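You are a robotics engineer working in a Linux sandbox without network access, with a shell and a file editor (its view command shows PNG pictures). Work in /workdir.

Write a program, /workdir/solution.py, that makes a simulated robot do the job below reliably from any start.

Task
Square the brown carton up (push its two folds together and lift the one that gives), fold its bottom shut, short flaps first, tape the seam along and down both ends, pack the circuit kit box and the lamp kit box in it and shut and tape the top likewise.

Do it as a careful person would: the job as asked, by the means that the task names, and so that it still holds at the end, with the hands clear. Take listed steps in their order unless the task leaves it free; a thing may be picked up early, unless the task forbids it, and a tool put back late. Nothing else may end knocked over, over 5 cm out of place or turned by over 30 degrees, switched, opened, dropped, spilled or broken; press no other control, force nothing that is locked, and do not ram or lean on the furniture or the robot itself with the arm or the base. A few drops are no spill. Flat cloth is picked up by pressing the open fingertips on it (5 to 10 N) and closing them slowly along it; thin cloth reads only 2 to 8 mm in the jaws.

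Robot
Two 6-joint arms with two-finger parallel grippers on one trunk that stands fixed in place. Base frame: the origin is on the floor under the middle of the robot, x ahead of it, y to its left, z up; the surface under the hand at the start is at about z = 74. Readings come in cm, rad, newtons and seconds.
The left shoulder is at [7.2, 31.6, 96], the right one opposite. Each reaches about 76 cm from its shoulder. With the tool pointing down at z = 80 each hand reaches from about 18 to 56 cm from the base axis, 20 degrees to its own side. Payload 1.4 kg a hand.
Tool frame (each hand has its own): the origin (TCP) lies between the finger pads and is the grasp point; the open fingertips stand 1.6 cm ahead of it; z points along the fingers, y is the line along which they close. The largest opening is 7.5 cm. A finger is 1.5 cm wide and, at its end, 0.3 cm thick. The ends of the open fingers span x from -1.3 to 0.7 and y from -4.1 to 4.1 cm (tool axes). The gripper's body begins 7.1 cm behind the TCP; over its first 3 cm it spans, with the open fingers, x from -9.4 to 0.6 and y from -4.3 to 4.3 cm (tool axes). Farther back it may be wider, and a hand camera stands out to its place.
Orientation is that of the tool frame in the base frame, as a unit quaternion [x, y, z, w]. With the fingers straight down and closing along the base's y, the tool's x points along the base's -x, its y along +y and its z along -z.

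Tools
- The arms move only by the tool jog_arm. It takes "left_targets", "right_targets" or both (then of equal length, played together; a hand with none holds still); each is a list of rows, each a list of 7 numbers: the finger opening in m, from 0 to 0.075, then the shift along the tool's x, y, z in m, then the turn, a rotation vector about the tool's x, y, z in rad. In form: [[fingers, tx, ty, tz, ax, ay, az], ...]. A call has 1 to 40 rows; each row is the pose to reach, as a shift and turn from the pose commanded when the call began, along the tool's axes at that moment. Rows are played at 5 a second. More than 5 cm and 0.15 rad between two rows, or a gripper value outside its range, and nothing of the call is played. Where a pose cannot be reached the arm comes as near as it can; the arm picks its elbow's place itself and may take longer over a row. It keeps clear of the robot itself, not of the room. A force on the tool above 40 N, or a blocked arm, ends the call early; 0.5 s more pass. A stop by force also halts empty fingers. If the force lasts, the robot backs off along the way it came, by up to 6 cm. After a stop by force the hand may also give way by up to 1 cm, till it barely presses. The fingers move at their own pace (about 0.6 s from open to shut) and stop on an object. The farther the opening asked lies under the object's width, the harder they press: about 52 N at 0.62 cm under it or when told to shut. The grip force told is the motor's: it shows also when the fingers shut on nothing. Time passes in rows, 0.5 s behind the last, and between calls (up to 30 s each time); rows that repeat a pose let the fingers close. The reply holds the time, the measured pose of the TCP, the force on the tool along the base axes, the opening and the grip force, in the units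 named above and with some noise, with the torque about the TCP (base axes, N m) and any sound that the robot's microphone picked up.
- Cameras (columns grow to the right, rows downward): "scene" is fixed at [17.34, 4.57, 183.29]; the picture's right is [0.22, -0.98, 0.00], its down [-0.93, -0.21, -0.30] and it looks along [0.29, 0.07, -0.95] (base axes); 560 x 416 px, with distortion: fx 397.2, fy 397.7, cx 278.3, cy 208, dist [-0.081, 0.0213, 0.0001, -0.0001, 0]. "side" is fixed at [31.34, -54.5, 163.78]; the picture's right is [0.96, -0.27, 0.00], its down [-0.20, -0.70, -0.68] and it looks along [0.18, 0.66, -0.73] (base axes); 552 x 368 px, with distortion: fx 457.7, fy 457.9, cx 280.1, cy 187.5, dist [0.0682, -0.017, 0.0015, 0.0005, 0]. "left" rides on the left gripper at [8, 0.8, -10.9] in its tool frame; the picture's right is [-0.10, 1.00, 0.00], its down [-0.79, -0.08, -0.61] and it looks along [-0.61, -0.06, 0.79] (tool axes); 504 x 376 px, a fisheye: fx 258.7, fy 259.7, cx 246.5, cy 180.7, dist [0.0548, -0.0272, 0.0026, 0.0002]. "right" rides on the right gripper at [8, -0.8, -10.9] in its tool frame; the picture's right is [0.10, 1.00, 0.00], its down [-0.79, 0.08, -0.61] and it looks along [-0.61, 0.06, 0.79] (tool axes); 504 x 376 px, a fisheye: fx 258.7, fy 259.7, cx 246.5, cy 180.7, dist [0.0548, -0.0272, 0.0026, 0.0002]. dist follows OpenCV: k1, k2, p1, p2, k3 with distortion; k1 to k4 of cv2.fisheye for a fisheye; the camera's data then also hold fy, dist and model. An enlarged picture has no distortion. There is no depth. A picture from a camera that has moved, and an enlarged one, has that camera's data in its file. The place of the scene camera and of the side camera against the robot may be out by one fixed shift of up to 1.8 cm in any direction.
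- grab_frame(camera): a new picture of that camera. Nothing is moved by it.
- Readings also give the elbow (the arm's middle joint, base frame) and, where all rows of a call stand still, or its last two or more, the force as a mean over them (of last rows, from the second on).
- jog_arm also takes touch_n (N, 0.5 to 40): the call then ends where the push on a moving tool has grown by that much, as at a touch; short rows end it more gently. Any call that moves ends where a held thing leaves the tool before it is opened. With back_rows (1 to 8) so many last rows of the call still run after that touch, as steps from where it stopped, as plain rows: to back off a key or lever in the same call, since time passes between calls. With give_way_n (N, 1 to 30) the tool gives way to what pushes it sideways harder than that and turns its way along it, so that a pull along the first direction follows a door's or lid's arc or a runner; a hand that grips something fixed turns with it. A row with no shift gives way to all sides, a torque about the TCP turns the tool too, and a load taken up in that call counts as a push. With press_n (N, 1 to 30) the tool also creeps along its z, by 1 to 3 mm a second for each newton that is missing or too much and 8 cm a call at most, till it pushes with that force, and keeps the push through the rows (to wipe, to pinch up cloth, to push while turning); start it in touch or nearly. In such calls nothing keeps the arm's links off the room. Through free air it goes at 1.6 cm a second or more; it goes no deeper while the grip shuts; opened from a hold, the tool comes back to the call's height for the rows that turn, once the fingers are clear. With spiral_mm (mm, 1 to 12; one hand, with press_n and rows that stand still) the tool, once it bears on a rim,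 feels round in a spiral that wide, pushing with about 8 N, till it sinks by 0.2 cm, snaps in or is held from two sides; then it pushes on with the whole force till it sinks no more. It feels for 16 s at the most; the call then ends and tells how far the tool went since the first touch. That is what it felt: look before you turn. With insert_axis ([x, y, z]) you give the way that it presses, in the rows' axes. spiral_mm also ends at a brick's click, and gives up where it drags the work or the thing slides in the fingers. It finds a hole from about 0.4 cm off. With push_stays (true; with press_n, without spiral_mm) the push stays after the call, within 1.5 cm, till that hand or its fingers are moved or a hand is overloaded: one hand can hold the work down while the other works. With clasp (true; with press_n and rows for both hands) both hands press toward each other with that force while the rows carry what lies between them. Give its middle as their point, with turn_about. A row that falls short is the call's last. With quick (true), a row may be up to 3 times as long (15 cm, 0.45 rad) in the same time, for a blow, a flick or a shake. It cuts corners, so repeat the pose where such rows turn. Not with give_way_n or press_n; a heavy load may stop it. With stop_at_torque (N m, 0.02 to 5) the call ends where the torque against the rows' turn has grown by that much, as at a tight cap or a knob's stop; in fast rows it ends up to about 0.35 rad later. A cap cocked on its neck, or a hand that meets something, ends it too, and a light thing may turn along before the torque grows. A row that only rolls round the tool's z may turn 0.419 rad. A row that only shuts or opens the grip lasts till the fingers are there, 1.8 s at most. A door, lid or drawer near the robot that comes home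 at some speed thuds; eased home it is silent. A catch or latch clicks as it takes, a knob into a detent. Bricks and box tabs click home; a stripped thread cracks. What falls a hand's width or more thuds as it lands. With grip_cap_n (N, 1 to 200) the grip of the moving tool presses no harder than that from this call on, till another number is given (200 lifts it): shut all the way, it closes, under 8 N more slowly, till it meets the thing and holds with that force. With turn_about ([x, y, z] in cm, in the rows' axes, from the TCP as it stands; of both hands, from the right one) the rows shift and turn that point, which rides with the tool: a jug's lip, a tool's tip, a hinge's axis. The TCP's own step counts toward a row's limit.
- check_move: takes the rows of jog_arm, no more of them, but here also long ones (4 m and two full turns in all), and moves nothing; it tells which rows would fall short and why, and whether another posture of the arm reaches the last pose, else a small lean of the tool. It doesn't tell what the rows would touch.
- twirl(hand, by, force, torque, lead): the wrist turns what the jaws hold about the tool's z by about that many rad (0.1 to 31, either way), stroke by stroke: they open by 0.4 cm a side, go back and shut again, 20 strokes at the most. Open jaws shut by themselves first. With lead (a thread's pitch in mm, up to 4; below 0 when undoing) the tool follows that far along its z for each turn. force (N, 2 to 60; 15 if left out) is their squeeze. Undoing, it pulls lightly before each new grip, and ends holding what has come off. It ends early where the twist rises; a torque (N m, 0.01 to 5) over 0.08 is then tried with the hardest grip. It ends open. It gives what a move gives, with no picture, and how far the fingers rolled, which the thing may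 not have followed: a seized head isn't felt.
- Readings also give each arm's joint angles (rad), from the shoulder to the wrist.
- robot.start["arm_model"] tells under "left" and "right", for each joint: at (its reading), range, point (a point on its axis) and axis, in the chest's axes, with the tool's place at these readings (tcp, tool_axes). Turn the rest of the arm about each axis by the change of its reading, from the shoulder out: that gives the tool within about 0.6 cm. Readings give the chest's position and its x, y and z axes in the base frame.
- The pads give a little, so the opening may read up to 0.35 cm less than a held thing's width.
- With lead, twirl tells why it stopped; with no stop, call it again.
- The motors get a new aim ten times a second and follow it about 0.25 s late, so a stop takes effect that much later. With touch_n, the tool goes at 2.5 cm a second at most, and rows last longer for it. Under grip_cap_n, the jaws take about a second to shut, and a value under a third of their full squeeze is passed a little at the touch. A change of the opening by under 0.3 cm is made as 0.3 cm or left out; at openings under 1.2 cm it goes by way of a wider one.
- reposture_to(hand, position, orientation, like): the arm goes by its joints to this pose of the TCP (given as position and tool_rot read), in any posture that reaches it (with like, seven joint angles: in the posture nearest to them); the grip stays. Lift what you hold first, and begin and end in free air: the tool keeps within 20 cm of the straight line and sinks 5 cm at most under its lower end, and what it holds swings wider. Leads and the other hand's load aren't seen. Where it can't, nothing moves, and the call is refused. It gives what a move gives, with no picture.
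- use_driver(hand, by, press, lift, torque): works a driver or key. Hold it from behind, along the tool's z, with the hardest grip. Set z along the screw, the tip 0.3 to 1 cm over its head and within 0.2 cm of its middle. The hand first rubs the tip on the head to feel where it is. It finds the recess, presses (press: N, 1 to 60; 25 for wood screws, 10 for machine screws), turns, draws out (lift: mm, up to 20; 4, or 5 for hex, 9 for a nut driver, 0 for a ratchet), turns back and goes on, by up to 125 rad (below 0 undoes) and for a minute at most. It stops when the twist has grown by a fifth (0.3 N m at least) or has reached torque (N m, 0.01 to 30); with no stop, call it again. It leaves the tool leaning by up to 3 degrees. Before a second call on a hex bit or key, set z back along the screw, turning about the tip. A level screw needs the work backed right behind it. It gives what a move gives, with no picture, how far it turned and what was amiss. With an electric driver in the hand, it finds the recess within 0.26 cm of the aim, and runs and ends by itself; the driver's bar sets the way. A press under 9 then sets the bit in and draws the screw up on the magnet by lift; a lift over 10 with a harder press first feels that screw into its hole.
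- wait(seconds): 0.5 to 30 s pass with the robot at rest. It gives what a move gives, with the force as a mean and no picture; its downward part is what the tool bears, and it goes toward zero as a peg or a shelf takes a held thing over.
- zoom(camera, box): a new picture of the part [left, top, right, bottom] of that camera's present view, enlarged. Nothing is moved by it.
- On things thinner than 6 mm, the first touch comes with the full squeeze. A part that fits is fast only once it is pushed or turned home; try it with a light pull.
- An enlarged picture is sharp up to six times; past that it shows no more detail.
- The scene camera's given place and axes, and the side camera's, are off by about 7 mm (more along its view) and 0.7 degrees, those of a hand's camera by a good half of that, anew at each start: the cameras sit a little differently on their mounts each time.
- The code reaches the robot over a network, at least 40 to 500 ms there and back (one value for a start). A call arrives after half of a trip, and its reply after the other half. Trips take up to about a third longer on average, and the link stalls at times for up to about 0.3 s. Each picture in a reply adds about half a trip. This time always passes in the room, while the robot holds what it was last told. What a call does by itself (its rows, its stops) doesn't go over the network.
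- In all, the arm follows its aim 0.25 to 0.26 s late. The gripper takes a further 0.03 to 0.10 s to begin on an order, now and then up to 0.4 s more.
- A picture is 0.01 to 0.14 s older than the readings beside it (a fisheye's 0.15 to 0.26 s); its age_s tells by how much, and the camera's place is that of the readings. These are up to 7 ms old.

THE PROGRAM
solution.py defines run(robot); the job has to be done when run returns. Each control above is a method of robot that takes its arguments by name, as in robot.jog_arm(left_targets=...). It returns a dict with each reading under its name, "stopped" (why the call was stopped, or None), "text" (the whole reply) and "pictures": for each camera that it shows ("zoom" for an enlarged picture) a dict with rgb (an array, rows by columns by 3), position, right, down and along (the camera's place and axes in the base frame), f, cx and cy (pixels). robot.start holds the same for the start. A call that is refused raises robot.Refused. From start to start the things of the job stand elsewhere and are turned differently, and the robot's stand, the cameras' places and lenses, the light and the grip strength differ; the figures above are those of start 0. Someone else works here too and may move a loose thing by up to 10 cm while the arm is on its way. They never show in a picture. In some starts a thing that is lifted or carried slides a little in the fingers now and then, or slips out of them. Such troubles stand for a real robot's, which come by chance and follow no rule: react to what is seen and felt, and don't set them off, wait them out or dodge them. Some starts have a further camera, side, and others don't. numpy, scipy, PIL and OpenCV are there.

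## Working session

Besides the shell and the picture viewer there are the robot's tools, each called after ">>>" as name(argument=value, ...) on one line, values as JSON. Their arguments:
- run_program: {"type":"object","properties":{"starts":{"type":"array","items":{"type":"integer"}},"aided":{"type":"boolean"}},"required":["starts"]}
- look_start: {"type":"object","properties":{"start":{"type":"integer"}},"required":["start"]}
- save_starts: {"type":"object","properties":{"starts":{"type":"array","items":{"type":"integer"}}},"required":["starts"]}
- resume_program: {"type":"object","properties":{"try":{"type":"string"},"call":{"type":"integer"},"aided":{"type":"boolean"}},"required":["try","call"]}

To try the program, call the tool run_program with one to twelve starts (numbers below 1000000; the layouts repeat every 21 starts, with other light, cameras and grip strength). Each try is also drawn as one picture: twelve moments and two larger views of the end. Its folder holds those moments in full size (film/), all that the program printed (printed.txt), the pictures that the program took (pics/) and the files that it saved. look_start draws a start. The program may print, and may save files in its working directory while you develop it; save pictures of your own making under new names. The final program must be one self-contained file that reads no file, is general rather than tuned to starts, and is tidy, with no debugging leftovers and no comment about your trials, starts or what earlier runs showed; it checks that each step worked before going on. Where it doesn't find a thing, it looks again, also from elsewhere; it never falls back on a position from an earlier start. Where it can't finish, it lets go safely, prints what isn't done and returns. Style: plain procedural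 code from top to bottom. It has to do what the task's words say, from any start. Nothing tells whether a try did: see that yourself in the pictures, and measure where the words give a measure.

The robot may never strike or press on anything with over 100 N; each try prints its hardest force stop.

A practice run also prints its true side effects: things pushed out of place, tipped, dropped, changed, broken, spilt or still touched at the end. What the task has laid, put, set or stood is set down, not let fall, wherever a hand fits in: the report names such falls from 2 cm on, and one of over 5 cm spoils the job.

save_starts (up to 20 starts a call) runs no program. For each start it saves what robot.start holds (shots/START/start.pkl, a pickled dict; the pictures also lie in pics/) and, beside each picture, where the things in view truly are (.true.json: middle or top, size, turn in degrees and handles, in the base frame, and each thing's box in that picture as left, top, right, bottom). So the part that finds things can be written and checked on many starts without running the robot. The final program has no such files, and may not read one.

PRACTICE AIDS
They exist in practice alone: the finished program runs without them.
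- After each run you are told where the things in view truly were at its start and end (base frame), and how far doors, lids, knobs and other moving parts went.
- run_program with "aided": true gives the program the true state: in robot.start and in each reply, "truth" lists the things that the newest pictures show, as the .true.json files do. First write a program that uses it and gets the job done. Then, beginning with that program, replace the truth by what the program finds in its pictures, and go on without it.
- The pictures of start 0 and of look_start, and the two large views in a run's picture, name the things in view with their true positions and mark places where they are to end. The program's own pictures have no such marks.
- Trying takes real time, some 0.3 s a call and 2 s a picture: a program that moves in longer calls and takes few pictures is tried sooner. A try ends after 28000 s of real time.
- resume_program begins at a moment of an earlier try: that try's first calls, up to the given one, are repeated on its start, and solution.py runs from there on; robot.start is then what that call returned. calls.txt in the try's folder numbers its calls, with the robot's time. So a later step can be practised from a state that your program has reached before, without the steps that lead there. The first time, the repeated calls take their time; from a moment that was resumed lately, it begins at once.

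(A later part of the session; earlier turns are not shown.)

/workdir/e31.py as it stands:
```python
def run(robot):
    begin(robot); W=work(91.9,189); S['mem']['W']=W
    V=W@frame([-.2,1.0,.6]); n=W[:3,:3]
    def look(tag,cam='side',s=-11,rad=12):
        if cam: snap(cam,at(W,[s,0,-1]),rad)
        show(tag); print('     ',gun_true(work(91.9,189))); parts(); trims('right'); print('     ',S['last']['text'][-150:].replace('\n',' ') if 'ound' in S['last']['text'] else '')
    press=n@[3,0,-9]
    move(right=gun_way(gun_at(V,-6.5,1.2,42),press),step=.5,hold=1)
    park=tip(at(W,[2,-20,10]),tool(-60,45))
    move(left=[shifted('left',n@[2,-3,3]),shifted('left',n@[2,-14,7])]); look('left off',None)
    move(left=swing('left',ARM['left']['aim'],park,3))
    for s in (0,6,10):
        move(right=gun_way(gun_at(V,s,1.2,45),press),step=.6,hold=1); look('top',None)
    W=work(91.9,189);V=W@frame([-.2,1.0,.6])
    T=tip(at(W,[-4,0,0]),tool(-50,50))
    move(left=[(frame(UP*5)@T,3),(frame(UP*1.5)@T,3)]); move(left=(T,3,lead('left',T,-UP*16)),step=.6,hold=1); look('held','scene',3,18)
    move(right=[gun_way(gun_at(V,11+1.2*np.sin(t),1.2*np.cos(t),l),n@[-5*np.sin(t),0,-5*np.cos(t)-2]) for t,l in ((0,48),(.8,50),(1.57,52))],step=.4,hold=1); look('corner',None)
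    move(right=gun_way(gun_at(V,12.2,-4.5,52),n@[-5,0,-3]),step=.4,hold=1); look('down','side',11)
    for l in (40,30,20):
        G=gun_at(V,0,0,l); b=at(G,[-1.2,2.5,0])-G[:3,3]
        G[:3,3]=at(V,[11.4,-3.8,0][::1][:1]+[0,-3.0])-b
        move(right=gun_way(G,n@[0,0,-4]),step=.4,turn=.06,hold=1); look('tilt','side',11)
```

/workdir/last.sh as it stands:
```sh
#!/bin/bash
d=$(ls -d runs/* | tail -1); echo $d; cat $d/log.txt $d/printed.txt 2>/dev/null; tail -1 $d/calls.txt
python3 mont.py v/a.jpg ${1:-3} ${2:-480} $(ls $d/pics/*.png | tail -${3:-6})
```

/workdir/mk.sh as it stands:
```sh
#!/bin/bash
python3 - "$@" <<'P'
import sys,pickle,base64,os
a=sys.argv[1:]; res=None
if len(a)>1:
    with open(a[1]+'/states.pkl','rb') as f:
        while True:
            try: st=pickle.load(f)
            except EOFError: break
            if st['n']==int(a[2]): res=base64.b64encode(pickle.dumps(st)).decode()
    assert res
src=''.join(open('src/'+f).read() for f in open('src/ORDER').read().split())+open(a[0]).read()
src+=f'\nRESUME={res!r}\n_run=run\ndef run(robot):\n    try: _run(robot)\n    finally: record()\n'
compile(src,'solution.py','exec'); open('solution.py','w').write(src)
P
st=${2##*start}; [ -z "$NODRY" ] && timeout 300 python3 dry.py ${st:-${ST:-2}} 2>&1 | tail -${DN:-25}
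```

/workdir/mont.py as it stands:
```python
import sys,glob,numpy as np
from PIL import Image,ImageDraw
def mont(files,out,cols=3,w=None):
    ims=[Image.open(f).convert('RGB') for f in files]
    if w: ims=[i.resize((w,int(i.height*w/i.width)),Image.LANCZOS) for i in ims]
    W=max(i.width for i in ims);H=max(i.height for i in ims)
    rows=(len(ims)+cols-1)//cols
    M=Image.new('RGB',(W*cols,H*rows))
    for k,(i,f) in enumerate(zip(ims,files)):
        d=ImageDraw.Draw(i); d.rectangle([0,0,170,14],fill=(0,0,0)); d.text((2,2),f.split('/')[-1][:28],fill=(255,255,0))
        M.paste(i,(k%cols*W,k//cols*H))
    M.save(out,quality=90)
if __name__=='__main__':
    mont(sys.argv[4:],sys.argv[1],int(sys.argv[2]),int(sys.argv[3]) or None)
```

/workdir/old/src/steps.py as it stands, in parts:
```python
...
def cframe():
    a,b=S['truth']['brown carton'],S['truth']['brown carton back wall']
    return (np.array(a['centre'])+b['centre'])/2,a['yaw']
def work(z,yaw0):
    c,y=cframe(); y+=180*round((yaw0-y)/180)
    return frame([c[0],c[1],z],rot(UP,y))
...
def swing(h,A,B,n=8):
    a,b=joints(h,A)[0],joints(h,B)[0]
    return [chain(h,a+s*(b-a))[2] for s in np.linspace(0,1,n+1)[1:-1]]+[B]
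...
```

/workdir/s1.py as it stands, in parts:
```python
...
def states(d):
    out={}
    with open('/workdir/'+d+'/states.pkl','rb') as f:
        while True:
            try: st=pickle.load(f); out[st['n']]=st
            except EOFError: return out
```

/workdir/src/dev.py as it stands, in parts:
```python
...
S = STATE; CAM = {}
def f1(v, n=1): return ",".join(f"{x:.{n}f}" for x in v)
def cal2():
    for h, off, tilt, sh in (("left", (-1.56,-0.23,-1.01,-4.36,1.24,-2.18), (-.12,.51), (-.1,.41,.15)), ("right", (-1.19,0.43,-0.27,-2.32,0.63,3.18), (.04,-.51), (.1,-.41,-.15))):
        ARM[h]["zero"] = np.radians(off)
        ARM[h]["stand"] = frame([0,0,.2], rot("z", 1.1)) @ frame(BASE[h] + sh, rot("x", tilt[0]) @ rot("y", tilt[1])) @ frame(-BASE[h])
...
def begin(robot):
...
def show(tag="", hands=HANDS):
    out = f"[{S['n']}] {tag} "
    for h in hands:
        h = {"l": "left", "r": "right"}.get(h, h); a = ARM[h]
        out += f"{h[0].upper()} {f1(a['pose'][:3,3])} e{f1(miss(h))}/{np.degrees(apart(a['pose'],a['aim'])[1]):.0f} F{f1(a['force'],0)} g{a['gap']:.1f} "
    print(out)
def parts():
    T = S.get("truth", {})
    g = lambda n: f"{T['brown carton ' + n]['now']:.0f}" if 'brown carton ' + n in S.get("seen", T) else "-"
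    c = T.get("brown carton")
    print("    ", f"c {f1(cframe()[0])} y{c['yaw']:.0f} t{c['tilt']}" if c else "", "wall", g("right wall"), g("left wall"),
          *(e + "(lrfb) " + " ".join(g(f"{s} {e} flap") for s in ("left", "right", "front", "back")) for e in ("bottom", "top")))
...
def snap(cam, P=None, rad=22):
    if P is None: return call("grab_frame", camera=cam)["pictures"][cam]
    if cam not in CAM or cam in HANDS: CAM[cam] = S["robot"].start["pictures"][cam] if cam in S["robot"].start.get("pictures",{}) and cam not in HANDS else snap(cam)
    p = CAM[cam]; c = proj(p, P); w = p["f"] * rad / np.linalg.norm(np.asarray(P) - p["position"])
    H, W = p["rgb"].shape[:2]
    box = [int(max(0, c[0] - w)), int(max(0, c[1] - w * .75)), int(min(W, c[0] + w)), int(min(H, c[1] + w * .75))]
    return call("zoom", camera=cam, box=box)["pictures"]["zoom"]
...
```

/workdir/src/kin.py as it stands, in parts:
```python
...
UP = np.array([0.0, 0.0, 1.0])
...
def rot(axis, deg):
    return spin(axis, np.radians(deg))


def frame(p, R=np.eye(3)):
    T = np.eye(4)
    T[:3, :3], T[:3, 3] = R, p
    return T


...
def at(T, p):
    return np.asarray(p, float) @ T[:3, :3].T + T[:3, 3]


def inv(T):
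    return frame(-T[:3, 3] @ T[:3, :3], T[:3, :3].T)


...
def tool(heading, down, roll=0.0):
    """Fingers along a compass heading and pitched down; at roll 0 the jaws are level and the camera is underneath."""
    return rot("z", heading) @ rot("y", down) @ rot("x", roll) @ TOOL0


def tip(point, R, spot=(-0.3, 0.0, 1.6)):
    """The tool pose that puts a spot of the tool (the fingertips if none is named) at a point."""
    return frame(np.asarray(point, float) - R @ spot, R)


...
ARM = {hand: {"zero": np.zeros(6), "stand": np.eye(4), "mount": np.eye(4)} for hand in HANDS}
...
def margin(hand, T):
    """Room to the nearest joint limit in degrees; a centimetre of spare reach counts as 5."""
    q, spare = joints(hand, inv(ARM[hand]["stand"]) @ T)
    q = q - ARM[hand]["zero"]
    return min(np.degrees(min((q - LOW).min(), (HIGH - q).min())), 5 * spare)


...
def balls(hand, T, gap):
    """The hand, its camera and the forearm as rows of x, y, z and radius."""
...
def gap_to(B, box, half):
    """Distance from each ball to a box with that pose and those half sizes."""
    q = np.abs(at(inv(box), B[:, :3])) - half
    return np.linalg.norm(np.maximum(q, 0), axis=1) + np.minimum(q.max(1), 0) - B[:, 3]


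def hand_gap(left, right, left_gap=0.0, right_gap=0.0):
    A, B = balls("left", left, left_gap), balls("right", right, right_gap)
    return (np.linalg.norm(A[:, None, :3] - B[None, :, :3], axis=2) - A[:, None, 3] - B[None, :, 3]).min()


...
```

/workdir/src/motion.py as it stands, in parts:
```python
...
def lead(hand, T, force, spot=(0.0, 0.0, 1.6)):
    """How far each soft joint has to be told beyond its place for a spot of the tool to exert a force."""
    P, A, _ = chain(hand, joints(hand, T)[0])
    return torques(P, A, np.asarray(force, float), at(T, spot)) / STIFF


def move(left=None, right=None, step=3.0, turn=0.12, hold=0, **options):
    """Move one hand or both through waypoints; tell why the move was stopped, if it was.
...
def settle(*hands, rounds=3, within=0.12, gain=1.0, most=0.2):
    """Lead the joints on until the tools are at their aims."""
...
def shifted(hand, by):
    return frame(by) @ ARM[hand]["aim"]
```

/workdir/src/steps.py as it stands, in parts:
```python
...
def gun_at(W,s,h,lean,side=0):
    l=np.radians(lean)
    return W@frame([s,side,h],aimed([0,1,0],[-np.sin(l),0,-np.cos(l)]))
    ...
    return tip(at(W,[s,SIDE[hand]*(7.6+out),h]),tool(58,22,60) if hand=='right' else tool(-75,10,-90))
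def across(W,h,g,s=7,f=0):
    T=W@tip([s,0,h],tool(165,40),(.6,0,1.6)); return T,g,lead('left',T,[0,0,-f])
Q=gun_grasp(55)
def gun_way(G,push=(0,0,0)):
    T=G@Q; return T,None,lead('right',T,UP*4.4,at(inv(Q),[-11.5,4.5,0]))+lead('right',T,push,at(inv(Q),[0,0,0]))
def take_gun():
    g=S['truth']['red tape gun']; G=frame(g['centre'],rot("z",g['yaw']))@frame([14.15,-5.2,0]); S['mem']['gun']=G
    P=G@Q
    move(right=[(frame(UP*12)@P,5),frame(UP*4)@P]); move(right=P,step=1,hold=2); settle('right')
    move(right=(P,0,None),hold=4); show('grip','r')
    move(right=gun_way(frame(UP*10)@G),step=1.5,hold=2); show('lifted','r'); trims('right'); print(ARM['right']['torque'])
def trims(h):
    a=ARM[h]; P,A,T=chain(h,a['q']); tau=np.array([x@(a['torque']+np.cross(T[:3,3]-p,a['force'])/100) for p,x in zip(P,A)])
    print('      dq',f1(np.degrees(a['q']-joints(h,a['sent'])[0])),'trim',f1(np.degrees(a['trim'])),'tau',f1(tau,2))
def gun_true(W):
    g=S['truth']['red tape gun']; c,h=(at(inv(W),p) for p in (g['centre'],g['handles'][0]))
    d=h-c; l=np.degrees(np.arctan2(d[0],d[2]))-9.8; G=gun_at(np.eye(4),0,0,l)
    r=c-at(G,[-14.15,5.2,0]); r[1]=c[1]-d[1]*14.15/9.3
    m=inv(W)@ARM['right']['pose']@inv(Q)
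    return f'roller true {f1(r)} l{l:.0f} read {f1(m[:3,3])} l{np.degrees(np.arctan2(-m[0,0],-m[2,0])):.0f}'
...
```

```bash
cd /workdir; ./last.sh 3 500 5 2>&1 | grep -v '^ *File\|^    [a-zW~]\|^ *$'
```

```text
runs/045_start2
!! [163] hands 1.3
!! [164] hands 2.8
[165] left off L 31.6,3.2,101.1 e0.4,0.2,0.3/2 F1,-3,1 g4.8 R 41.1,-10.5,110.4 e2.6,0.7,-0.2/0 F-4,0,3 g2.2 
      roller true -9.0,-0.4,1.1 l43 read -9.3,0.8,1.5 l42
     c 41.9,-9.6,86.6 y-169 t90 wall 89 89 bottom(lrfb) 90 90 90 90 top(lrfb) 0 -0 0 1
      dq 0.7,5.6,-6.2,-3.4,1.6,-1.8 trim 0.1,0.3,0.6,2.5,-1.9,2.8 tau 0.92,-2.08,-1.00,-0.32,0.87,-0.52
[167] top L 35.7,11.3,102.8 e0.3,0.4,0.0/1 F2,0,-2 g4.8 R 34.4,-11.9,109.8 e3.2,0.7,-0.2/1 F3,1,4 g2.2 
      roller true -3.3,0.2,1.1 l47 read -3.5,1.2,1.6 l45
     c 41.9,-9.6,86.6 y-169 t90 wall 89 89 bottom(lrfb) 90 90 90 90 top(lrfb) 0 -0 0 1
      dq 1.3,6.1,-4.7,-7.1,0.5,-0.4 trim 0.1,0.2,0.6,2.5,-2.1,2.9 tau -0.38,-1.23,-2.33,-1.28,0.32,-0.28
[168] top L 35.7,11.3,102.8 e0.3,0.4,0.0/1 F1,-1,-1 g4.8 R 28.5,-13.2,109.7 e3.2,0.6,-0.3/1 F3,0,5 g2.2 
      roller true 2.4,0.4,1.1 l47 read 2.3,1.4,1.6 l46
     c 41.9,-9.6,86.6 y-169 t90 wall 89 89 bottom(lrfb) 90 90 90 90 top(lrfb) 0 -0 0 1
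      dq 1.8,5.9,-2.9,-10.2,0.7,0.6 trim 0.1,0.2,0.5,2.4,-2.7,2.9 tau -0.54,-1.32,-2.48,-1.24,0.51,-0.28
[169] top L 35.7,11.3,102.9 e0.3,0.4,0.0/1 F1,-1,-1 g4.8 R 24.6,-14.1,109.7 e3.2,0.5,-0.3/1 F2,0,5 g2.2 
      roller true 6.3,0.6,1.1 l48 read 6.4,1.6,1.6 l46
     c 41.9,-9.6,86.6 y-169 t90 wall 89 89 bottom(lrfb) 90 90 90 90 top(lrfb) 0 -0 0 1
      dq 2.5,5.6,-2.0,-11.8,1.1,2.1 trim 0.1,0.2,0.5,2.3,-3.3,2.9 tau -0.37,-1.23,-2.43,-1.22,0.75,-0.35
[172] held L 44.8,-7.5,93.1 e-0.2,0.4,0.2/1 F-4,2,15 g2.9 R 24.6,-14.1,109.7 e3.2,0.5,-0.3/1 F1,0,4 g2.2 
      roller true 6.4,-0.2,1.1 l48 read 6.4,0.8,1.6 l45
     c 42.0,-10.3,86.6 y-169 t90 wall 89 89 bottom(lrfb) 90 90 90 90 top(lrfb) 0 -0 -5 6
      dq 2.5,5.6,-2.1,-11.5,1.1,1.8 trim 0.1,0.2,0.5,2.3,-3.3,2.9 tau -0.32,-1.21,-2.09,-1.06,0.56,-0.41
[173] corner L 44.8,-7.5,93.1 e-0.2,0.3,0.2/1 F-5,2,16 g2.9 R 20.4,-14.8,107.4 e3.0,0.5,0.0/5 F0,-2,1 g2.2 
      roller true 8.1,-0.8,1.1 l57 read 7.9,0.5,1.6 l56
     c 42.0,-10.4,86.6 y-169 t90 wall 89 89 bottom(lrfb) 90 90 90 90 top(lrfb) 0 -0 -6 7
      dq 5.4,3.3,0.5,-15.4,-4.5,11.4 trim -0.1,-0.0,-0.3,-1.7,2.0,-1.6 tau -0.53,-0.05,-0.29,-0.16,-0.17,-0.00
[175] down L 44.8,-7.5,93.1 e-0.1,0.3,0.2/1 F-5,2,14 g2.9 R 20.2,-14.7,104.5 e2.8,0.6,1.7/12 F-2,0,6 g2.2 
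      roller true 6.2,-2.4,1.0 l66 read 6.5,-1.1,0.6 l63
     c 42.0,-10.4,86.6 y-169 t90 wall 89 - bottom(lrfb) 90 90 90 90 top(lrfb) 0 -0 -6 7
      dq 4.9,4.8,-0.5,-19.0,2.1,7.6 trim -0.1,-0.0,-0.3,-1.6,1.2,-1.3 tau 0.27,-1.57,-2.31,-0.83,1.36,-0.51
[177] tilt L 44.8,-7.5,93.1 e-0.1,0.3,0.2/1 F-4,3,14 g2.9 R 23.2,-13.9,106.6 e2.8,0.8,2.3/16 F-2,0,7 g2.2 
      roller true 5.1,-3.4,1.0 l58 read 5.5,-2.1,0.5 l55
     c 42.0,-10.4,86.6 y-169 t90 wall 89 - bottom(lrfb) 90 90 90 90 top(lrfb) 0 -0 -6 7
      dq 2.6,5.9,-2.6,-15.9,6.7,-1.9 trim 0.0,0.0,0.0,0.2,0.1,0.5 tau 0.27,-2.80,-3.34,-1.64,1.54,-1.25
[179] tilt L 44.8,-7.6,93.1 e-0.1,0.3,0.2/1 F-5,3,14 g2.9 R 26.2,-13.2,108.6 e3.2,1.0,2.7/17 F-2,-1,11 g2.2 
      roller true 4.1,-3.7,1.1 l50 read 4.7,-2.5,0.6 l46
     c 42.0,-10.4,86.6 y-169 t90 wall 89 - bottom(lrfb) 90 90 90 90 top(lrfb) 0 -0 -6 7
      dq 1.7,5.6,-3.8,-13.7,7.9,-3.5 trim 0.0,-0.0,-0.0,0.1,0.2,0.2 tau -0.01,-3.87,-4.59,-1.75,2.08,-1.20
[181] tilt L 44.7,-7.7,93.1 e-0.3,0.1,0.2/4 F3,8,15 g2.9 R 27.9,-12.4,110.7 e2.0,1.2,3.7/16 F-11,-10,16 g2.2 
      roller true 5.8,-5.2,1.1 l39 read 7.1,-4.1,0.7 l32
     c 42.0,-10.3,86.6 y-169 t90 wall 89 - bottom(lrfb) 90 90 90 90 top(lrfb) 0 -0 -6 7
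      dq 1.2,4.7,-4.8,-5.7,11.0,-5.3 trim 0.0,-0.0,-0.0,-0.0,0.3,-0.1 tau -0.94,-6.32,-4.34,-0.53,2.64,-1.40
181 345.6 s zoom
```

View /workdir/v/a.jpg

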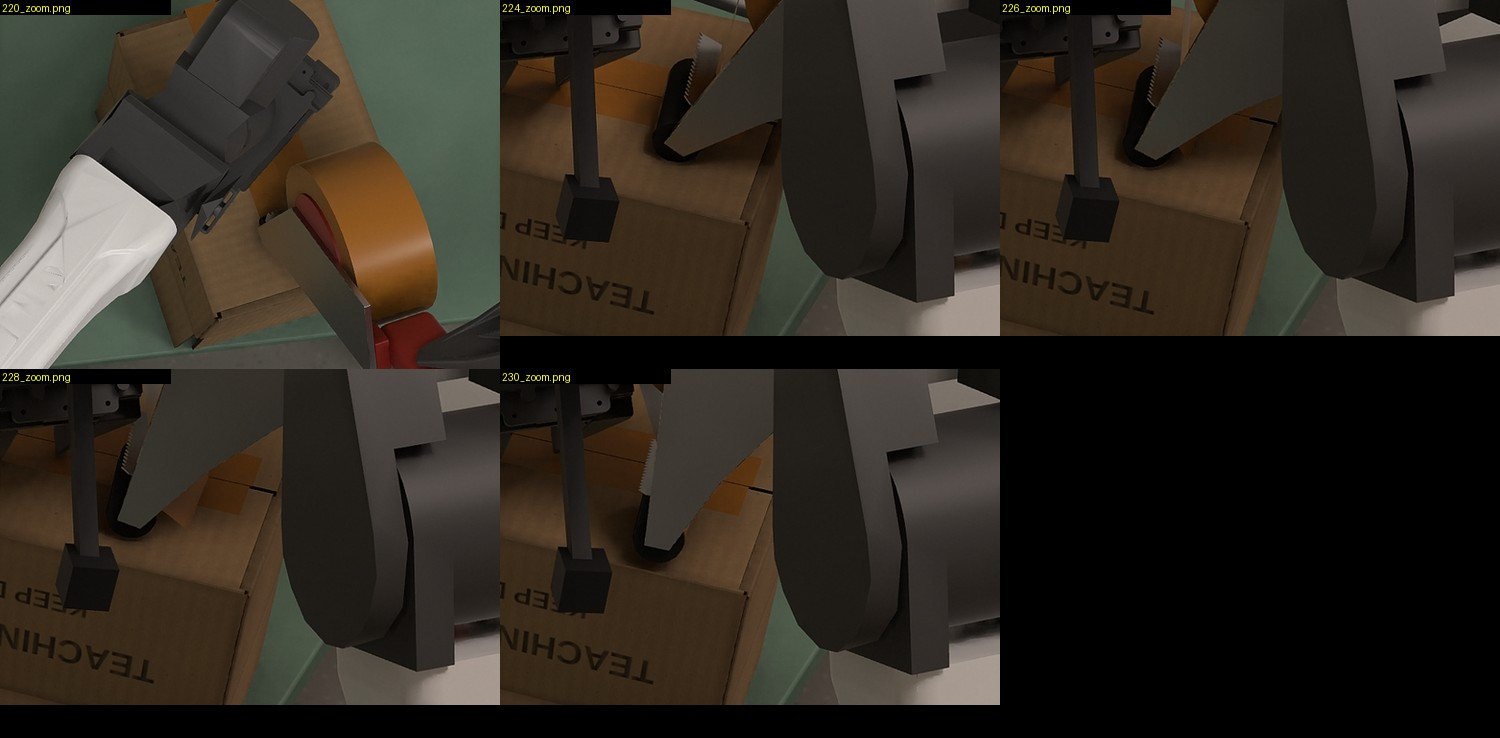

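```bash
cd /workdir
python3 - <<'E'
s=open('e31.py').read()
s=s.replace("gun_at(V,-6.5,1.2,42)","gun_at(V,-8.8,1.2,42)").replace("T=tip(at(W,[-4,0,0]),tool(-50,50))","T=tip(at(W,[-4,0,0]),tool(-50,55))")
s=s.replace("move(left=(T,3,lead('left',T,-UP*16)),step=.6,hold=1)","settle('left'); move(left=(T,3,ARM['left']['trim']+lead('left',T,-UP*12)),step=.6,hold=1)")
open('e31.py','w').write(s)
E
./mk.sh e31.py runs/044_start2 161
```

```text
!! [161] hands 3.8
dry ok, calls to 179
```

>>> resume_program(try="runs/044_start2", call=161, aided=true)

```text
start 2: the program ran to its end; ended at 350 s after 22 calls; force stops 0; side effects: carton front bottom is still touched; tape gun is still touched; picture: runs/046_start2/film.png
truly, at the start (base frame, cm): brown carton middle [48.0, 4.7, 74.2], turned -104.0 degrees; circuit kit box middle [49.1, 32.3, 77.2], turned 18.0 degrees; brown carton inside top [43.6, 5.8, 81.8], turned -104.0 degrees; lamp kit box middle [45.8, 46.6, 77.2], turned -130.0 degrees; red tape gun middle [54.0, -29.7, 76.9], turned 16.0 degrees; brown carton right bottom flap middle [35.2, -11.1, 74.4], turned to -0.0 degrees (shut 90.0, open 0.0); brown carton right wall middle [43.4, -13.2, 74.4], turned to 2.0 degrees (shut 90.0, open 0.0); brown carton back bottom flap middle [35.7, -7.6, 75.1], turned to 0.0 degrees (shut 90.0, open 0.0); brown carton back wall middle [44.3, -9.8, 75.1], turned to 178.0 degrees (shut 90.0, open 0.0); brown carton back top flap middle [52.9, -12.0, 75.1], turned to 0.0 degrees (shut 90.0, open 0.0); scrap tray middle [56.5, -63.0, 75.5], turned -90.0 degrees
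truly, at the end (base frame, cm): brown carton middle [34.0, -14.3, 86.6], turned 91.0 degrees; circuit kit box middle [49.1, 32.3, 77.2], turned 18.0 degrees; brown carton inside top [26.0, -14.5, 90.5], turned 91.0 degrees; lamp kit box middle [45.8, 46.6, 77.2], turned -130.0 degrees; brown carton front bottom flap middle [29.8, -14.4, 91.7], turned to 85.4 degrees (shut 90.0, open 0.0); brown carton right bottom flap middle [26.0, -7.5, 90.7], turned to 89.6 degrees (shut 90.0, open 0.0); red tape gun middle [22.7, -15.8, 103.0], turned -78.0 degrees; brown carton right wall middle [26.1, -3.7, 86.0], turned to 92.4 degrees (shut 90.0, open 0.0); brown carton left bottom flap middle [26.0, -22.2, 90.6], turned to 92.0 degrees (shut 90.0, open 0.0); brown carton back bottom flap middle [18.7, -15.3, 94.3], turned to 10.3 degrees (shut 90.0, open 0.0); brown carton back wall middle [18.7, -15.3, 85.4], turned to 87.6 degrees (shut 90.0, open 0.0); brown carton front top flap middle [34.6, -14.3, 77.8], turned to 1.6 degrees (shut 90.0, open 0.0); brown carton left wall middle [26.6, -26.0, 86.1], turned to 92.4 degrees (shut 90.0, open 0.0); brown carton right top flap middle [26.8, -3.9, 77.6], turned to 4.3 degrees (shut 90.0, open 0.0); brown carton back top flap middle [19.5, -15.3, 76.6], turned to 1.1 degrees (shut 90.0, open 0.0); brown carton left top flap middle [27.3, -26.3, 77.6], turned to -3.9 degrees (shut 90.0, open 0.0)
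truly, parts that move: brown carton right bottom flap turns from 90 (shut) to 0 (open) degrees: -0 at the start, -0 to 90 on the way, 89.6 at the end; brown carton right wall turns from 90 (shut) to 0 (open) degrees: 2 at the start, 2 to 92.4 on the way, 92.4 at the end; brown carton back bottom flap turns from 90 (shut) to 0 (open) degrees: 0 at the start, 0 to 88.2 on the way, 10.3 at the end; brown carton back wall turns from 90 (shut) to 0 (open) degrees: 178 at the start, 87.6 to 178 on the way, 87.6 at the end; brown carton back top flap turns from 90 (shut) to 0 (open) degrees: 0 at the start, 0 to 9.2 on the way, 1.1 at the end; brown carton front bottom flap turns from 90 (shut) to 0 (open) degrees: 85.9 at the start, 51.4 to 90.3 on the way, 85.4 at the end; brown carton right top flap turns from 90 (shut) to 0 (open) degrees: 0 at the start, -0.3 to 4.3 on the way, 4.3 at the end; brown carton left bottom flap turns from 90 (shut) to 0 (open) degrees: 89.5 at the start, 87 to 93.3 on the way, 92 at the end
```

```bash
cd /workdir; ./last.sh 3 500 5 2>&1 | grep -v '^ *File\|^    [a-zW~]\|^ *$'
```

```text
runs/046_start2
!! [161] hands 3.8
[163] left off L 31.5,3.5,101.0 e0.3,0.5,0.2/2 F1,-5,2 g4.8 R 41.0,-10.9,108.3 e0.3,-0.2,-2.3/9 F1,-2,-2 g2.2 
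      roller true -15.3,-2.2,-2.6 l35 read -15.9,0.2,-1.7 l34
     c 33.4,-8.5,86.6 y173 t90 wall 90 90 bottom(lrfb) 87 87 56 53 top(lrfb) 0 -0 0 1
      dq 0.3,0.8,0.1,0.7,-2.8,-0.0 trim 0.1,0.3,0.6,2.5,-1.8,2.8 tau -0.98,0.84,0.57,0.11,-0.46,0.03
[165] top L 35.7,11.3,102.8 e0.2,0.4,-0.0/1 F-0,-1,-2 g4.8 R 32.5,-12.8,108.2 e1.3,-0.2,-1.9/7 F9,0,1 g2.2 
      roller true -14.4,-0.8,-1.7 l42 read -14.8,1.6,-0.7 l41
     c 28.4,-8.9,87.2 y171 t91 wall 90 90 bottom(lrfb) 87 87 52 50 top(lrfb) 0 -0 0 1
      dq 0.5,0.5,0.1,-3.5,-4.2,0.6 trim 0.1,0.2,0.6,2.5,-2.1,2.9 tau -1.65,0.61,-1.73,-1.26,-0.73,0.27
[166] top L 35.7,11.3,102.9 e0.2,0.4,0.0/1 F1,-1,-1 g4.8 R 28.2,-14.0,109.7 e2.8,-0.3,-0.3/9 F9,4,4 g2.2 
      roller true -14.1,-2.3,2.6 l53 read -13.8,0.4,3.0 l51
     c 28.1,-9.8,89.3 y166 t93 wall 90 90 bottom(lrfb) 87 87 51 54 top(lrfb) 0 -0 0 1
      dq 0.3,0.3,0.0,-13.3,-2.3,-0.6 trim 0.1,0.2,0.5,2.4,-2.6,2.9 tau -0.95,-0.71,-3.43,-2.46,-0.20,-0.39
[167] top L 35.7,11.3,102.9 e0.2,0.4,0.1/1 F1,-1,-1 g4.8 R 24.8,-14.6,110.7 e3.4,-0.1,0.7/14 F14,3,12 g2.2 
      roller true -13.7,-2.6,6.1 l62 read -12.6,0.2,5.5 l56
     c 27.4,-9.9,91.0 y164 t96 wall 90 90 bottom(lrfb) 87 87 51 54 top(lrfb) 0 -0 0 1
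      dq 0.7,0.2,-0.4,-18.6,0.4,-0.6 trim 0.1,0.2,0.5,2.3,-3.3,2.9 tau -1.85,-1.58,-6.30,-3.85,0.43,-0.44
[173] held L 30.8,-10.0,93.4 e0.3,0.1,0.4/1 F-1,15,20 g3.1 R 23.4,-15.3,107.5 e2.0,-0.8,-2.5/10 F4,-12,3 g2.2 
      roller true -10.0,0.4,0.7 l57 read -4.7,-2.8,-0.8 l36
     c 29.3,-15.2,86.6 y135 t92 wall 90 - bottom(lrfb) 90 90 90 30 top(lrfb) 0 -0 -3 7
      dq 0.6,-0.0,0.3,-6.5,-6.9,0.1 trim 0.1,0.2,0.5,2.3,-3.3,2.9 tau -3.18,-0.39,-1.79,-1.31,-1.23,-0.10
!! [173] right margin -63.5 clear 11.0 [ 125.  -47.  137.   59.  -63. -181.]
[175] corner L 30.6,-12.6,93.8 e0.1,-2.5,0.8/7 F1,4,7 g3.1 R 15.6,-11.0,107.6 e12.7,-7.1,0.2/16 F1,-2,-4 g2.2 
      roller true -3.9,-0.1,0.7 l54 read 4.1,-1.3,-0.6 l24
     c 26.9,-17.2,86.2 y109 t96 wall 92 - bottom(lrfb) 89 90 83 15 top(lrfb) -0 -0 2 1
      dq -94.5,-49.9,16.4,-29.9,90.1,264.0 trim -0.2,-0.0,0.0,1.0,-4.5,-1.2 tau -0.38,0.29,1.38,0.62,-0.52,-0.27
!! [175] right margin -29.9 clear 8.6 [ 136.  -21.  131.   75.  -70. -148.]
[177] down L 30.6,-12.7,93.8 e0.1,-2.6,0.7/6 F1,4,6 g3.1 R 15.2,-11.3,106.5 e12.3,-7.3,3.7/15 F2,-3,3 g2.2 
      roller true -3.8,-0.4,-0.2 l54 read 4.3,-1.7,-1.2 l24
     c 26.9,-17.2,86.2 y109 t96 wall 92 - bottom(lrfb) 89 90 83 22 top(lrfb) -0 -0 2 1
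      dq -93.4,-57.6,11.9,-21.1,88.3,263.4 trim -0.2,-0.0,0.1,0.9,-3.6,-1.0 tau -0.91,-0.95,-1.80,-1.01,-0.81,-0.18
!! [177] right margin -44.5 clear 8.8 [ 129.  -37.  144.   54.  -62. -162.]
[179] tilt L 31.0,-12.8,93.8 e0.6,-2.6,0.7/7 F3,4,4 g3.0 R 17.8,-11.3,106.5 e12.0,-6.5,2.3/18 F-6,0,-1 g2.2 
      roller true -4.8,-0.4,-1.8 l49 read 4.3,0.8,-3.8 l10
     c 26.6,-16.6,86.0 y101 t97 wall 92 92 bottom(lrfb) 93 90 82 10 top(lrfb) 1 -0 1 1
      dq -106.6,-22.5,0.7,-3.3,99.4,270.7 trim 0.0,-0.0,-0.0,-0.2,0.1,0.5 tau 0.99,-1.01,-0.07,0.24,0.27,-0.69
!! [179] right margin -54.9 clear 10.4 [ 118.  -50.  145.   49.  -51. -173.]
[181] tilt L 31.6,-12.3,93.7 e1.2,-2.2,0.7/7 F9,2,1 g3.0 R 20.0,-11.2,107.1 e11.5,-5.7,1.2/20 F-12,-2,5 g2.2 
      roller true 14.9,1.0,9.8 l-63 read -3.3,-3.1,-4.4 l-4
     c 26.4,-15.4,86.1 y93 t95 wall 92 92 bottom(lrfb) 90 90 83 9 top(lrfb) -2 2 1 1
      dq -102.7,4.6,-7.4,7.9,96.4,277.7 trim 0.0,-0.0,-0.0,-0.1,-0.0,0.2 tau 1.31,-2.55,-1.14,0.61,0.58,-0.70
!! [181] right margin -64.5 clear 12.3 [ 100.  -59.  145.   46.  -33. -182.]
[183] tilt L 32.0,-11.7,93.5 e1.6,-1.6,0.5/6 F9,7,3 g2.9 R 22.0,-11.5,107.1 e10.7,-5.2,0.1/22 F-19,-4,11 g2.2 
      roller true 15.8,1.0,8.4 l-60 read -2.1,-5.1,-4.5 l-3
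     c 26.4,-14.8,86.0 y91 t94 wall 92 92 bottom(lrfb) 92 90 85 10 top(lrfb) -4 4 2 1
      dq -89.2,27.4,-15.1,20.7,82.2,-78.1 trim 0.0,-0.0,-0.0,-0.1,-0.1,-0.1 tau 2.29,-4.53,-1.65,1.55,0.86,-1.18
183 349.5 s zoom
```

View /workdir/v/a.jpg

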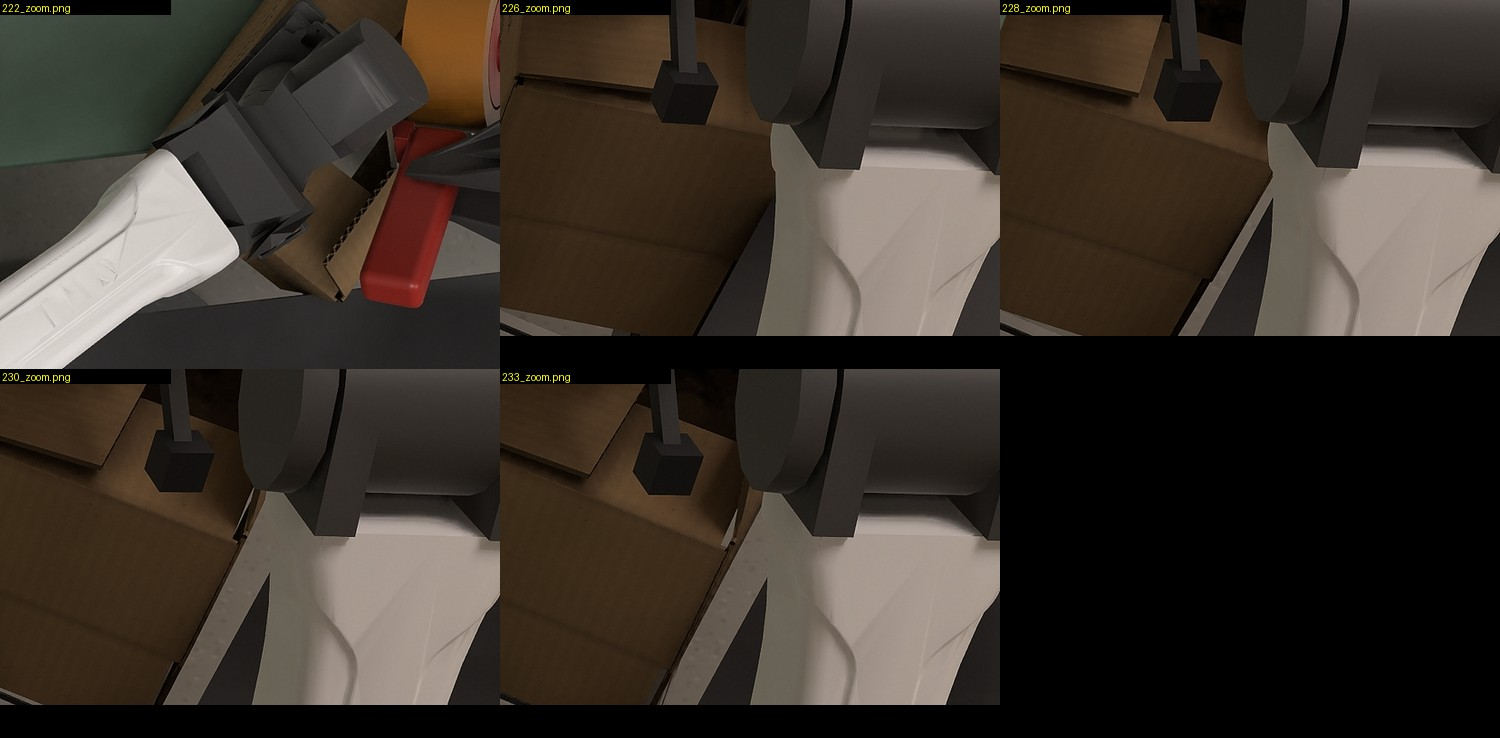

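```bash
cd /workdir; cat s1.py; cat > /tmp/a.py <<'E'
exec(open('/workdir/s1.py').read())
cal2()
st=states('/workdir/runs/045_start2') if 0 else None
import pickle
L=[]
with open('/workdir/runs/045_start2/states.pkl','rb') as f:
    while True:
        try: L.append(pickle.load(f))
        except EOFError: break
print=builtins.print
print(list(L[-1]['truth']))
print(L[-1]['truth']['red tape gun'])
for top in (92.3,85.3):
  W=frame([43,-9,top],rot('z',189))
  R=[gun_at(W,s,h,l)@Q for s,h,l in ((-12.2,-3.5,24),(-12.2,0,26),(-11,1.5,28),(-7.5,1.2,28))]
  print([round(margin('right',T)) for T in R])
  box=(W@frame([0,0,-9]),np.array([11.2,7.7,9]))
  out=[]
  for s in (-1,1,3,5):
    for hd in (110,120,130,140,150,165):
      for p in (30,35,40,50,60):
        T=W@tip([s,0,0],tool(hd,p),(.6,0,1.6))
        B=balls('left',T,6)
        body=B[B[:,2]>-1e9][20:]
        cl=min(gap_to(body,*box).min(),(B[:,2]-B[:,3]-74).min())
        # gun clearance
        g=min(gap_to(B,(Rr@inv(Q))@frame([-9,4.5,0]),np.array([10,5.5,3.2])).min() for Rr in R)
        out.append((s,hd,p,round(margin('left',T)),round(min(hand_gap(T,Rr,6,2) for Rr in R),1),round(cl,1),round(g,1)))
  for o in out:
    if o[3]>8 and o[4]>5 and o[5]>1.5 and o[6]>1.5: print(o,end=' ')
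  print()
E
python3 /tmp/a.py
```

```text
import os
_src=''.join(open('/workdir/src/'+f).read() for f in open('/workdir/src/ORDER').read().split()); os.chdir('/tmp'); exec(_src)
import builtins; print=builtins.print
def states(d):
    out={}
    with open('/workdir/'+d+'/states.pkl','rb') as f:
        while True:
            try: st=pickle.load(f); out[st['n']]=st
            except EOFError: return out
['brown carton', 'circuit kit box', 'lamp kit box', 'brown carton back wall', 'brown carton back top flap', 'brown carton left wall', 'brown carton back bottom flap', 'brown carton left bottom flap', 'brown carton left top flap', 'brown carton right wall', 'brown carton right top flap', 'brown carton right bottom flap', 'brown carton front bottom flap', 'carton leaflet', 'red tape gun', 'brown carton inside', 'brown carton front top flap']
{'name': 'red tape gun', 'centre': [31.0, -10.0, 107.2], 'size': [30.7, 12.5, 5.8], 'yaw': 29.0, 'tilt': 99, 'foot_top_z': [91.1, 123.4], 'handles': [[24.4, -13.1, 113.3]]}
[26, 22, 25, 29]
(1, 165, 30, 45, np.float64(6.8), np.float64(2.6), np.float64(2.4)) (3, 130, 30, 63, np.float64(6.8), np.float64(2.9), np.float64(1.9)) (3, 140, 30, 65, np.float64(7.2), np.float64(2.3), np.float64(2.6)) (3, 150, 30, 58, np.float64(7.5), np.float64(3.0), np.float64(3.2)) (3, 150, 35, 60, np.float64(6.7), np.float64(3.0), np.float64(2.1)) (3, 165, 30, 44, np.float64(8.1), np.float64(4.5), np.float64(4.1)) (3, 165, 35, 48, np.float64(7.1), np.float64(4.7), np.float64(3.0)) (3, 165, 40, 43, np.float64(5.9), np.float64(4.9), np.float64(2.0)) (5, 110, 30, 60, np.float64(6.7), np.float64(4.9), np.float64(1.9)) (5, 120, 30, 59, np.float64(7.2), np.float64(4.3), np.float64(2.7)) (5, 120, 35, 66, np.float64(6.4), np.float64(4.3), np.float64(1.9)) (5, 130, 30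, 60, np.float64(7.7), np.float64(3.7), np.float64(3.5)) (5, 130, 35, 67, np.float64(6.8), np.float64(3.8), np.float64(2.5)) (5, 130, 40, 71, np.float64(6.0), np.float64(4.0), np.float64(1.7)) (5, 140, 30, 63, np.float64(8.2), np.float64(4.0), np.float64(4.2)) (5, 140, 35, 68, np.float64(7.3), np.float64(4.0), np.float64(3.2)) (5, 140, 40, 67, np.float64(6.4), np.float64(4.2), np.float64(2.3)) (5, 150, 30, 56, np.float64(8.7), np.float64(4.9), np.float64(4.9)) (5, 150, 35, 58, np.float64(7.8), np.float64(5.0), np.float64(3.8)) (5, 150, 40, 60, np.float64(6.9), np.float64(5.2), np.float64(2.9)) (5, 165, 30, 42, np.float64(9.4), np.float64(5.0), np.float64(5.8)) (5, 165, 35, 46, np.float64(8.4), np.float64(5.6), np.float64(4.8)) (5, 165, 40, 45, np.float64(7.5), np.float64(6.3), np.float64(3.7)) 
[33, 33, 33, 33]
(1, 165, 30, 46, np.float64(6.8), np.float64(2.6), np.float64(2.4)) (3, 130, 30, 57, np.float64(6.8), np.float64(2.9), np.float64(1.9)) (3, 140, 30, 59, np.float64(7.2), np.float64(2.3), np.float64(2.6)) (3, 150, 30, 58, np.float64(7.5), np.float64(3.0), np.float64(3.2)) (3, 150, 35, 60, np.float64(6.7), np.float64(3.0), np.float64(2.1)) (3, 165, 30, 44, np.float64(8.1), np.float64(4.5), np.float64(4.1)) (3, 165, 35, 48, np.float64(7.1), np.float64(4.7), np.float64(3.0)) (3, 165, 40, 52, np.float64(5.9), np.float64(4.9), np.float64(2.0)) (5, 110, 30, 54, np.float64(6.7), np.float64(4.9), np.float64(1.9)) (5, 120, 30, 54, np.float64(7.2), np.float64(4.3), np.float64(2.7)) (5, 120, 35, 59, np.float64(6.4), np.float64(4.3), np.float64(1.9)) (5, 130, 30, 54, np.float64(7.7), np.float64(3.7), np.float64(3.5)) (5, 130, 35, 60, np.float64(6.8), np.float64(3.8), np.float64(2.5)) (5, 130, 40, 66, np.float64(6.0), np.float64(4.0), np.float64(1.7)) (5, 140, 30, 57, np.float64(8.2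), np.float64(4.0), np.float64(4.2)) (5, 140, 35, 62, np.float64(7.3), np.float64(4.0), np.float64(3.2)) (5, 140, 40, 68, np.float64(6.4), np.float64(4.2), np.float64(2.3)) (5, 150, 30, 56, np.float64(8.7), np.float64(4.9), np.float64(4.9)) (5, 150, 35, 58, np.float64(7.8), np.float64(5.0), np.float64(3.8)) (5, 150, 40, 61, np.float64(6.9), np.float64(5.2), np.float64(2.9)) (5, 165, 30, 42, np.float64(9.4), np.float64(5.0), np.float64(5.8)) (5, 165, 35, 46, np.float64(8.4), np.float64(5.6), np.float64(4.8)) (5, 165, 40, 50, np.float64(7.5), np.float64(6.3), np.float64(3.7)) 
```

```bash
cd /workdir; python3 - <<'E'
s=open('src/steps.py').read()
s=s.replace("""def across(W,h,g,s=7,f=0):
    T=W@tip([s,0,h],tool(165,40),(.6,0,1.6))""","""def across(W,h,g,s=3.5,f=0):
    T=W@tip([s,0,h],tool(165,35),(.6,0,1.6))""")
s+='''
def gway(V,s,h,l,fs=0,fh=0): return gun_way(gun_at(V,s,h,l),V[:3,:3]@[fs,0,fh])
def glook(tag,top,cam=None,s=-11,rad=10):
    W=work(top,189)
    if cam: snap(cam,at(W,[s,0,-2]),rad)
    r=ARM['right']; print(f"[{S['n']}] {tag} {gun_true(W)} F{f1(r['force'],0)} c{f1(cframe()[0])} y{cframe()[1]:.0f}", [l for l in S['last']['text'].split('\\n') if 'ound' in l or 'heard' in l])
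'''
open('src/steps.py','w').write(s)
E
cat > e32.py <<'E'
def run(robot):
    begin(robot); W=work(91.8,189)
    move(left=[across(W,8,7.5),across(W,6,7.5)]); settle('left')
    move(left=[across(W,3.8,7.5),across(W,2.2,5.6,f=8),across(W,.4,4.8,f=18)],step=.8,hold=2); show('landed','l'); parts(); trims('left')
    take_gun()
    W=work(91.9,189); V=W@frame([-.6,.9,.8]); n=W[:3,:3]
    move(right=[gun_way(T@inv(Q)) for T in swing('right',ARM['right']['aim'],gun_at(V,-15,4,36,8)@Q)]+[gway(V,-15,0,30),gway(V,-14,-3.2,26)],hold=2); glook('ready',91.9)
    move(right=gway(V,-12.2,-3.2,25,4),step=.4,hold=2); glook('wall',91.9)
    move(right=gway(V,-12.2,0,26,4,2),step=.4,hold=1); glook('up',91.9)
    move(right=[gway(V,-11.8,1.7,28,2,2),gway(V,-8,1.7,28,3)],step=.4,hold=1); glook('over',91.9,'side')
    move(right=gway(V,-7.8,1.2,28,3,-9),step=.4,hold=1); glook('press',91.9); show('','l'); parts()
    park=tip(at(W,[2,-20,10]),tool(-60,45))
    move(left=[shifted('left',n@[3,-2,2.5]),shifted('left',n@[6,-14,6])])
    move(left=swing('left',ARM['left']['aim'],park,3)); glook('left off',91.9)
    for s,l in ((0,40),(9,46)):
        move(right=gway(V,s,1.2,l,3,-9),step=.6,hold=1); glook('top',91.9)
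    W=work(91.9,189); V=W@frame([-.3,.9,.6])
    T=tip(at(W,[-3,0,0]),tool(-50,55))
    move(left=[(frame(UP*5)@T,3),(frame(UP*1.2)@T,3)]); settle('left'); move(left=(T,3,ARM['left']['trim']+lead('left',T,-UP*14)),step=.6,hold=1); glook('held',91.9); parts()
    move(right=[gway(V,10.5,1.2,48,3,-6),gway(V,13,.9,50,3),gway(V,12.8,-.8,52,0,-2)],step=.4,hold=1); glook('corner',91.9)
    move(right=[gway(V,12.2,-1,52,-4,-2),gway(V,12.2,-4,52,-4,-3)],step=.4,hold=1); glook('down',91.9,'side',11)
    for l in (38,28,18,8):
        G=gun_at(V,0,0,l); b=at(G,[-1.2,2.5,0])-G[:3,3]
        G[:3,3]=at(V,[11.5,0,-4.3])-b
        move(right=gun_way(G,n@[0,0,-3]),step=.4,turn=.05,hold=1); glook('tilt',91.9,'side',11)
E
./mk.sh e32.py runs/043_start2 137
```

```text
!! [143] right margin -6.2 clear 12.8 [-3. 48. 25. 94. 61. 62.]
dry ok, calls to 166
```

```bash
cd /workdir; sed -i 's/gun_at(V,-15,4,36,8)/gun_at(V,-14,2.5,40,8)/; s/gway(V,-15,0,30),gway(V,-14,-3.2,26)/gway(V,-14,0,33),gway(V,-13.6,-3.2,27)/' e32.py; ./mk.sh e32.py runs/043_start2 137
```

```text
dry ok, calls to 166
```

>>> resume_program(try="runs/043_start2", call=137, aided=true)

```text
start 2: the program ran to its end; ended at 340 s after 36 calls; force stops 0; side effects: carton front bottom is still touched; tape gun is still touched; picture: runs/047_start2/film.png
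truly, at the start (base frame, cm): brown carton middle [48.0, 4.7, 74.2], turned -104.0 degrees; circuit kit box middle [49.1, 32.3, 77.2], turned 18.0 degrees; brown carton inside top [43.6, 5.8, 81.8], turned -104.0 degrees; lamp kit box middle [45.8, 46.6, 77.2], turned -130.0 degrees; red tape gun middle [54.0, -29.7, 76.9], turned 16.0 degrees; brown carton right bottom flap middle [35.2, -11.1, 74.4], turned to -0.0 degrees (shut 90.0, open 0.0); brown carton right wall middle [43.4, -13.2, 74.4], turned to 2.0 degrees (shut 90.0, open 0.0); brown carton back bottom flap middle [35.7, -7.6, 75.1], turned to 0.0 degrees (shut 90.0, open 0.0); brown carton back wall middle [44.3, -9.8, 75.1], turned to 178.0 degrees (shut 90.0, open 0.0); brown carton back top flap middle [52.9, -12.0, 75.1], turned to 0.0 degrees (shut 90.0, open 0.0); scrap tray middle [56.5, -63.0, 75.5], turned -90.0 degrees
truly, at the end (base frame, cm): brown carton middle [42.7, -2.3, 86.6], turned -169.0 degrees; circuit kit box middle [49.1, 32.3, 77.2], turned 18.0 degrees; brown carton inside top [44.2, -9.9, 91.1], turned -169.0 degrees; lamp kit box middle [45.8, 46.6, 77.2], turned -130.0 degrees; brown carton front bottom flap middle [43.5, -6.1, 91.7], turned to 90.3 degrees (shut 90.0, open 0.0); brown carton back bottom flap middle [44.7, -13.7, 91.7], turned to 90.3 degrees (shut 90.0, open 0.0); brown carton left bottom flap middle [51.3, -8.4, 91.3], turned to 90.0 degrees (shut 90.0, open 0.0); brown carton right bottom flap middle [36.9, -11.4, 91.3], turned to 90.0 degrees (shut 90.0, open 0.0); red tape gun middle [29.9, -11.2, 100.6], turned 64.0 degrees; brown carton back wall middle [45.4, -17.5, 86.6], turned to 91.4 degrees (shut 90.0, open 0.0); brown carton left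 wall middle [55.0, -7.7, 86.6], turned to 88.6 degrees (shut 90.0, open 0.0); brown carton right wall middle [33.1, -12.1, 86.6], turned to 88.6 degrees (shut 90.0, open 0.0); brown carton front top flap middle [42.7, -2.1, 77.8], turned to -4.2 degrees (shut 90.0, open 0.0); brown carton left top flap middle [55.0, -7.7, 78.1], turned to 0.0 degrees (shut 90.0, open 0.0); brown carton right top flap middle [33.1, -12.1, 78.1], turned to 0.0 degrees (shut 90.0, open 0.0); carton leaflet middle [76.5, 13.9, 87.3], turned -89.0 degrees
truly, parts that move: brown carton right bottom flap turns from 90 (shut) to 0 (open) degrees: -0 at the start, -0 to 90 on the way, 90 at the end; brown carton right wall turns from 90 (shut) to 0 (open) degrees: 2 at the start, 2 to 88.7 on the way, 88.6 at the end; brown carton back bottom flap turns from 90 (shut) to 0 (open) degrees: 0 at the start, 0 to 90.3 on the way, 90.3 at the end; brown carton back wall turns from 90 (shut) to 0 (open) degrees: 178 at the start, 91.3 to 178 on the way, 91.4 at the end; brown carton back top flap turns from 90 (shut) to 0 (open) degrees: 0 at the start, -0.8 to 6.6 on the way, 5.9 at the end; brown carton front bottom flap turns from 90 (shut) to 0 (open) degrees: -1.4 at the start, -1.4 to 90.3 on the way, 90.3 at the end; brown carton left bottom flap turns from 90 (shut) to 0 (open) degrees: 80.3 at the start, 80.3 to 90 on the way, 90 at the end; brown carton left wall turns from 90 (shut) to 0 (open) degrees: 88.1 at the start, 87.4 to 88.7 on the way, 88.6 at the end
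```

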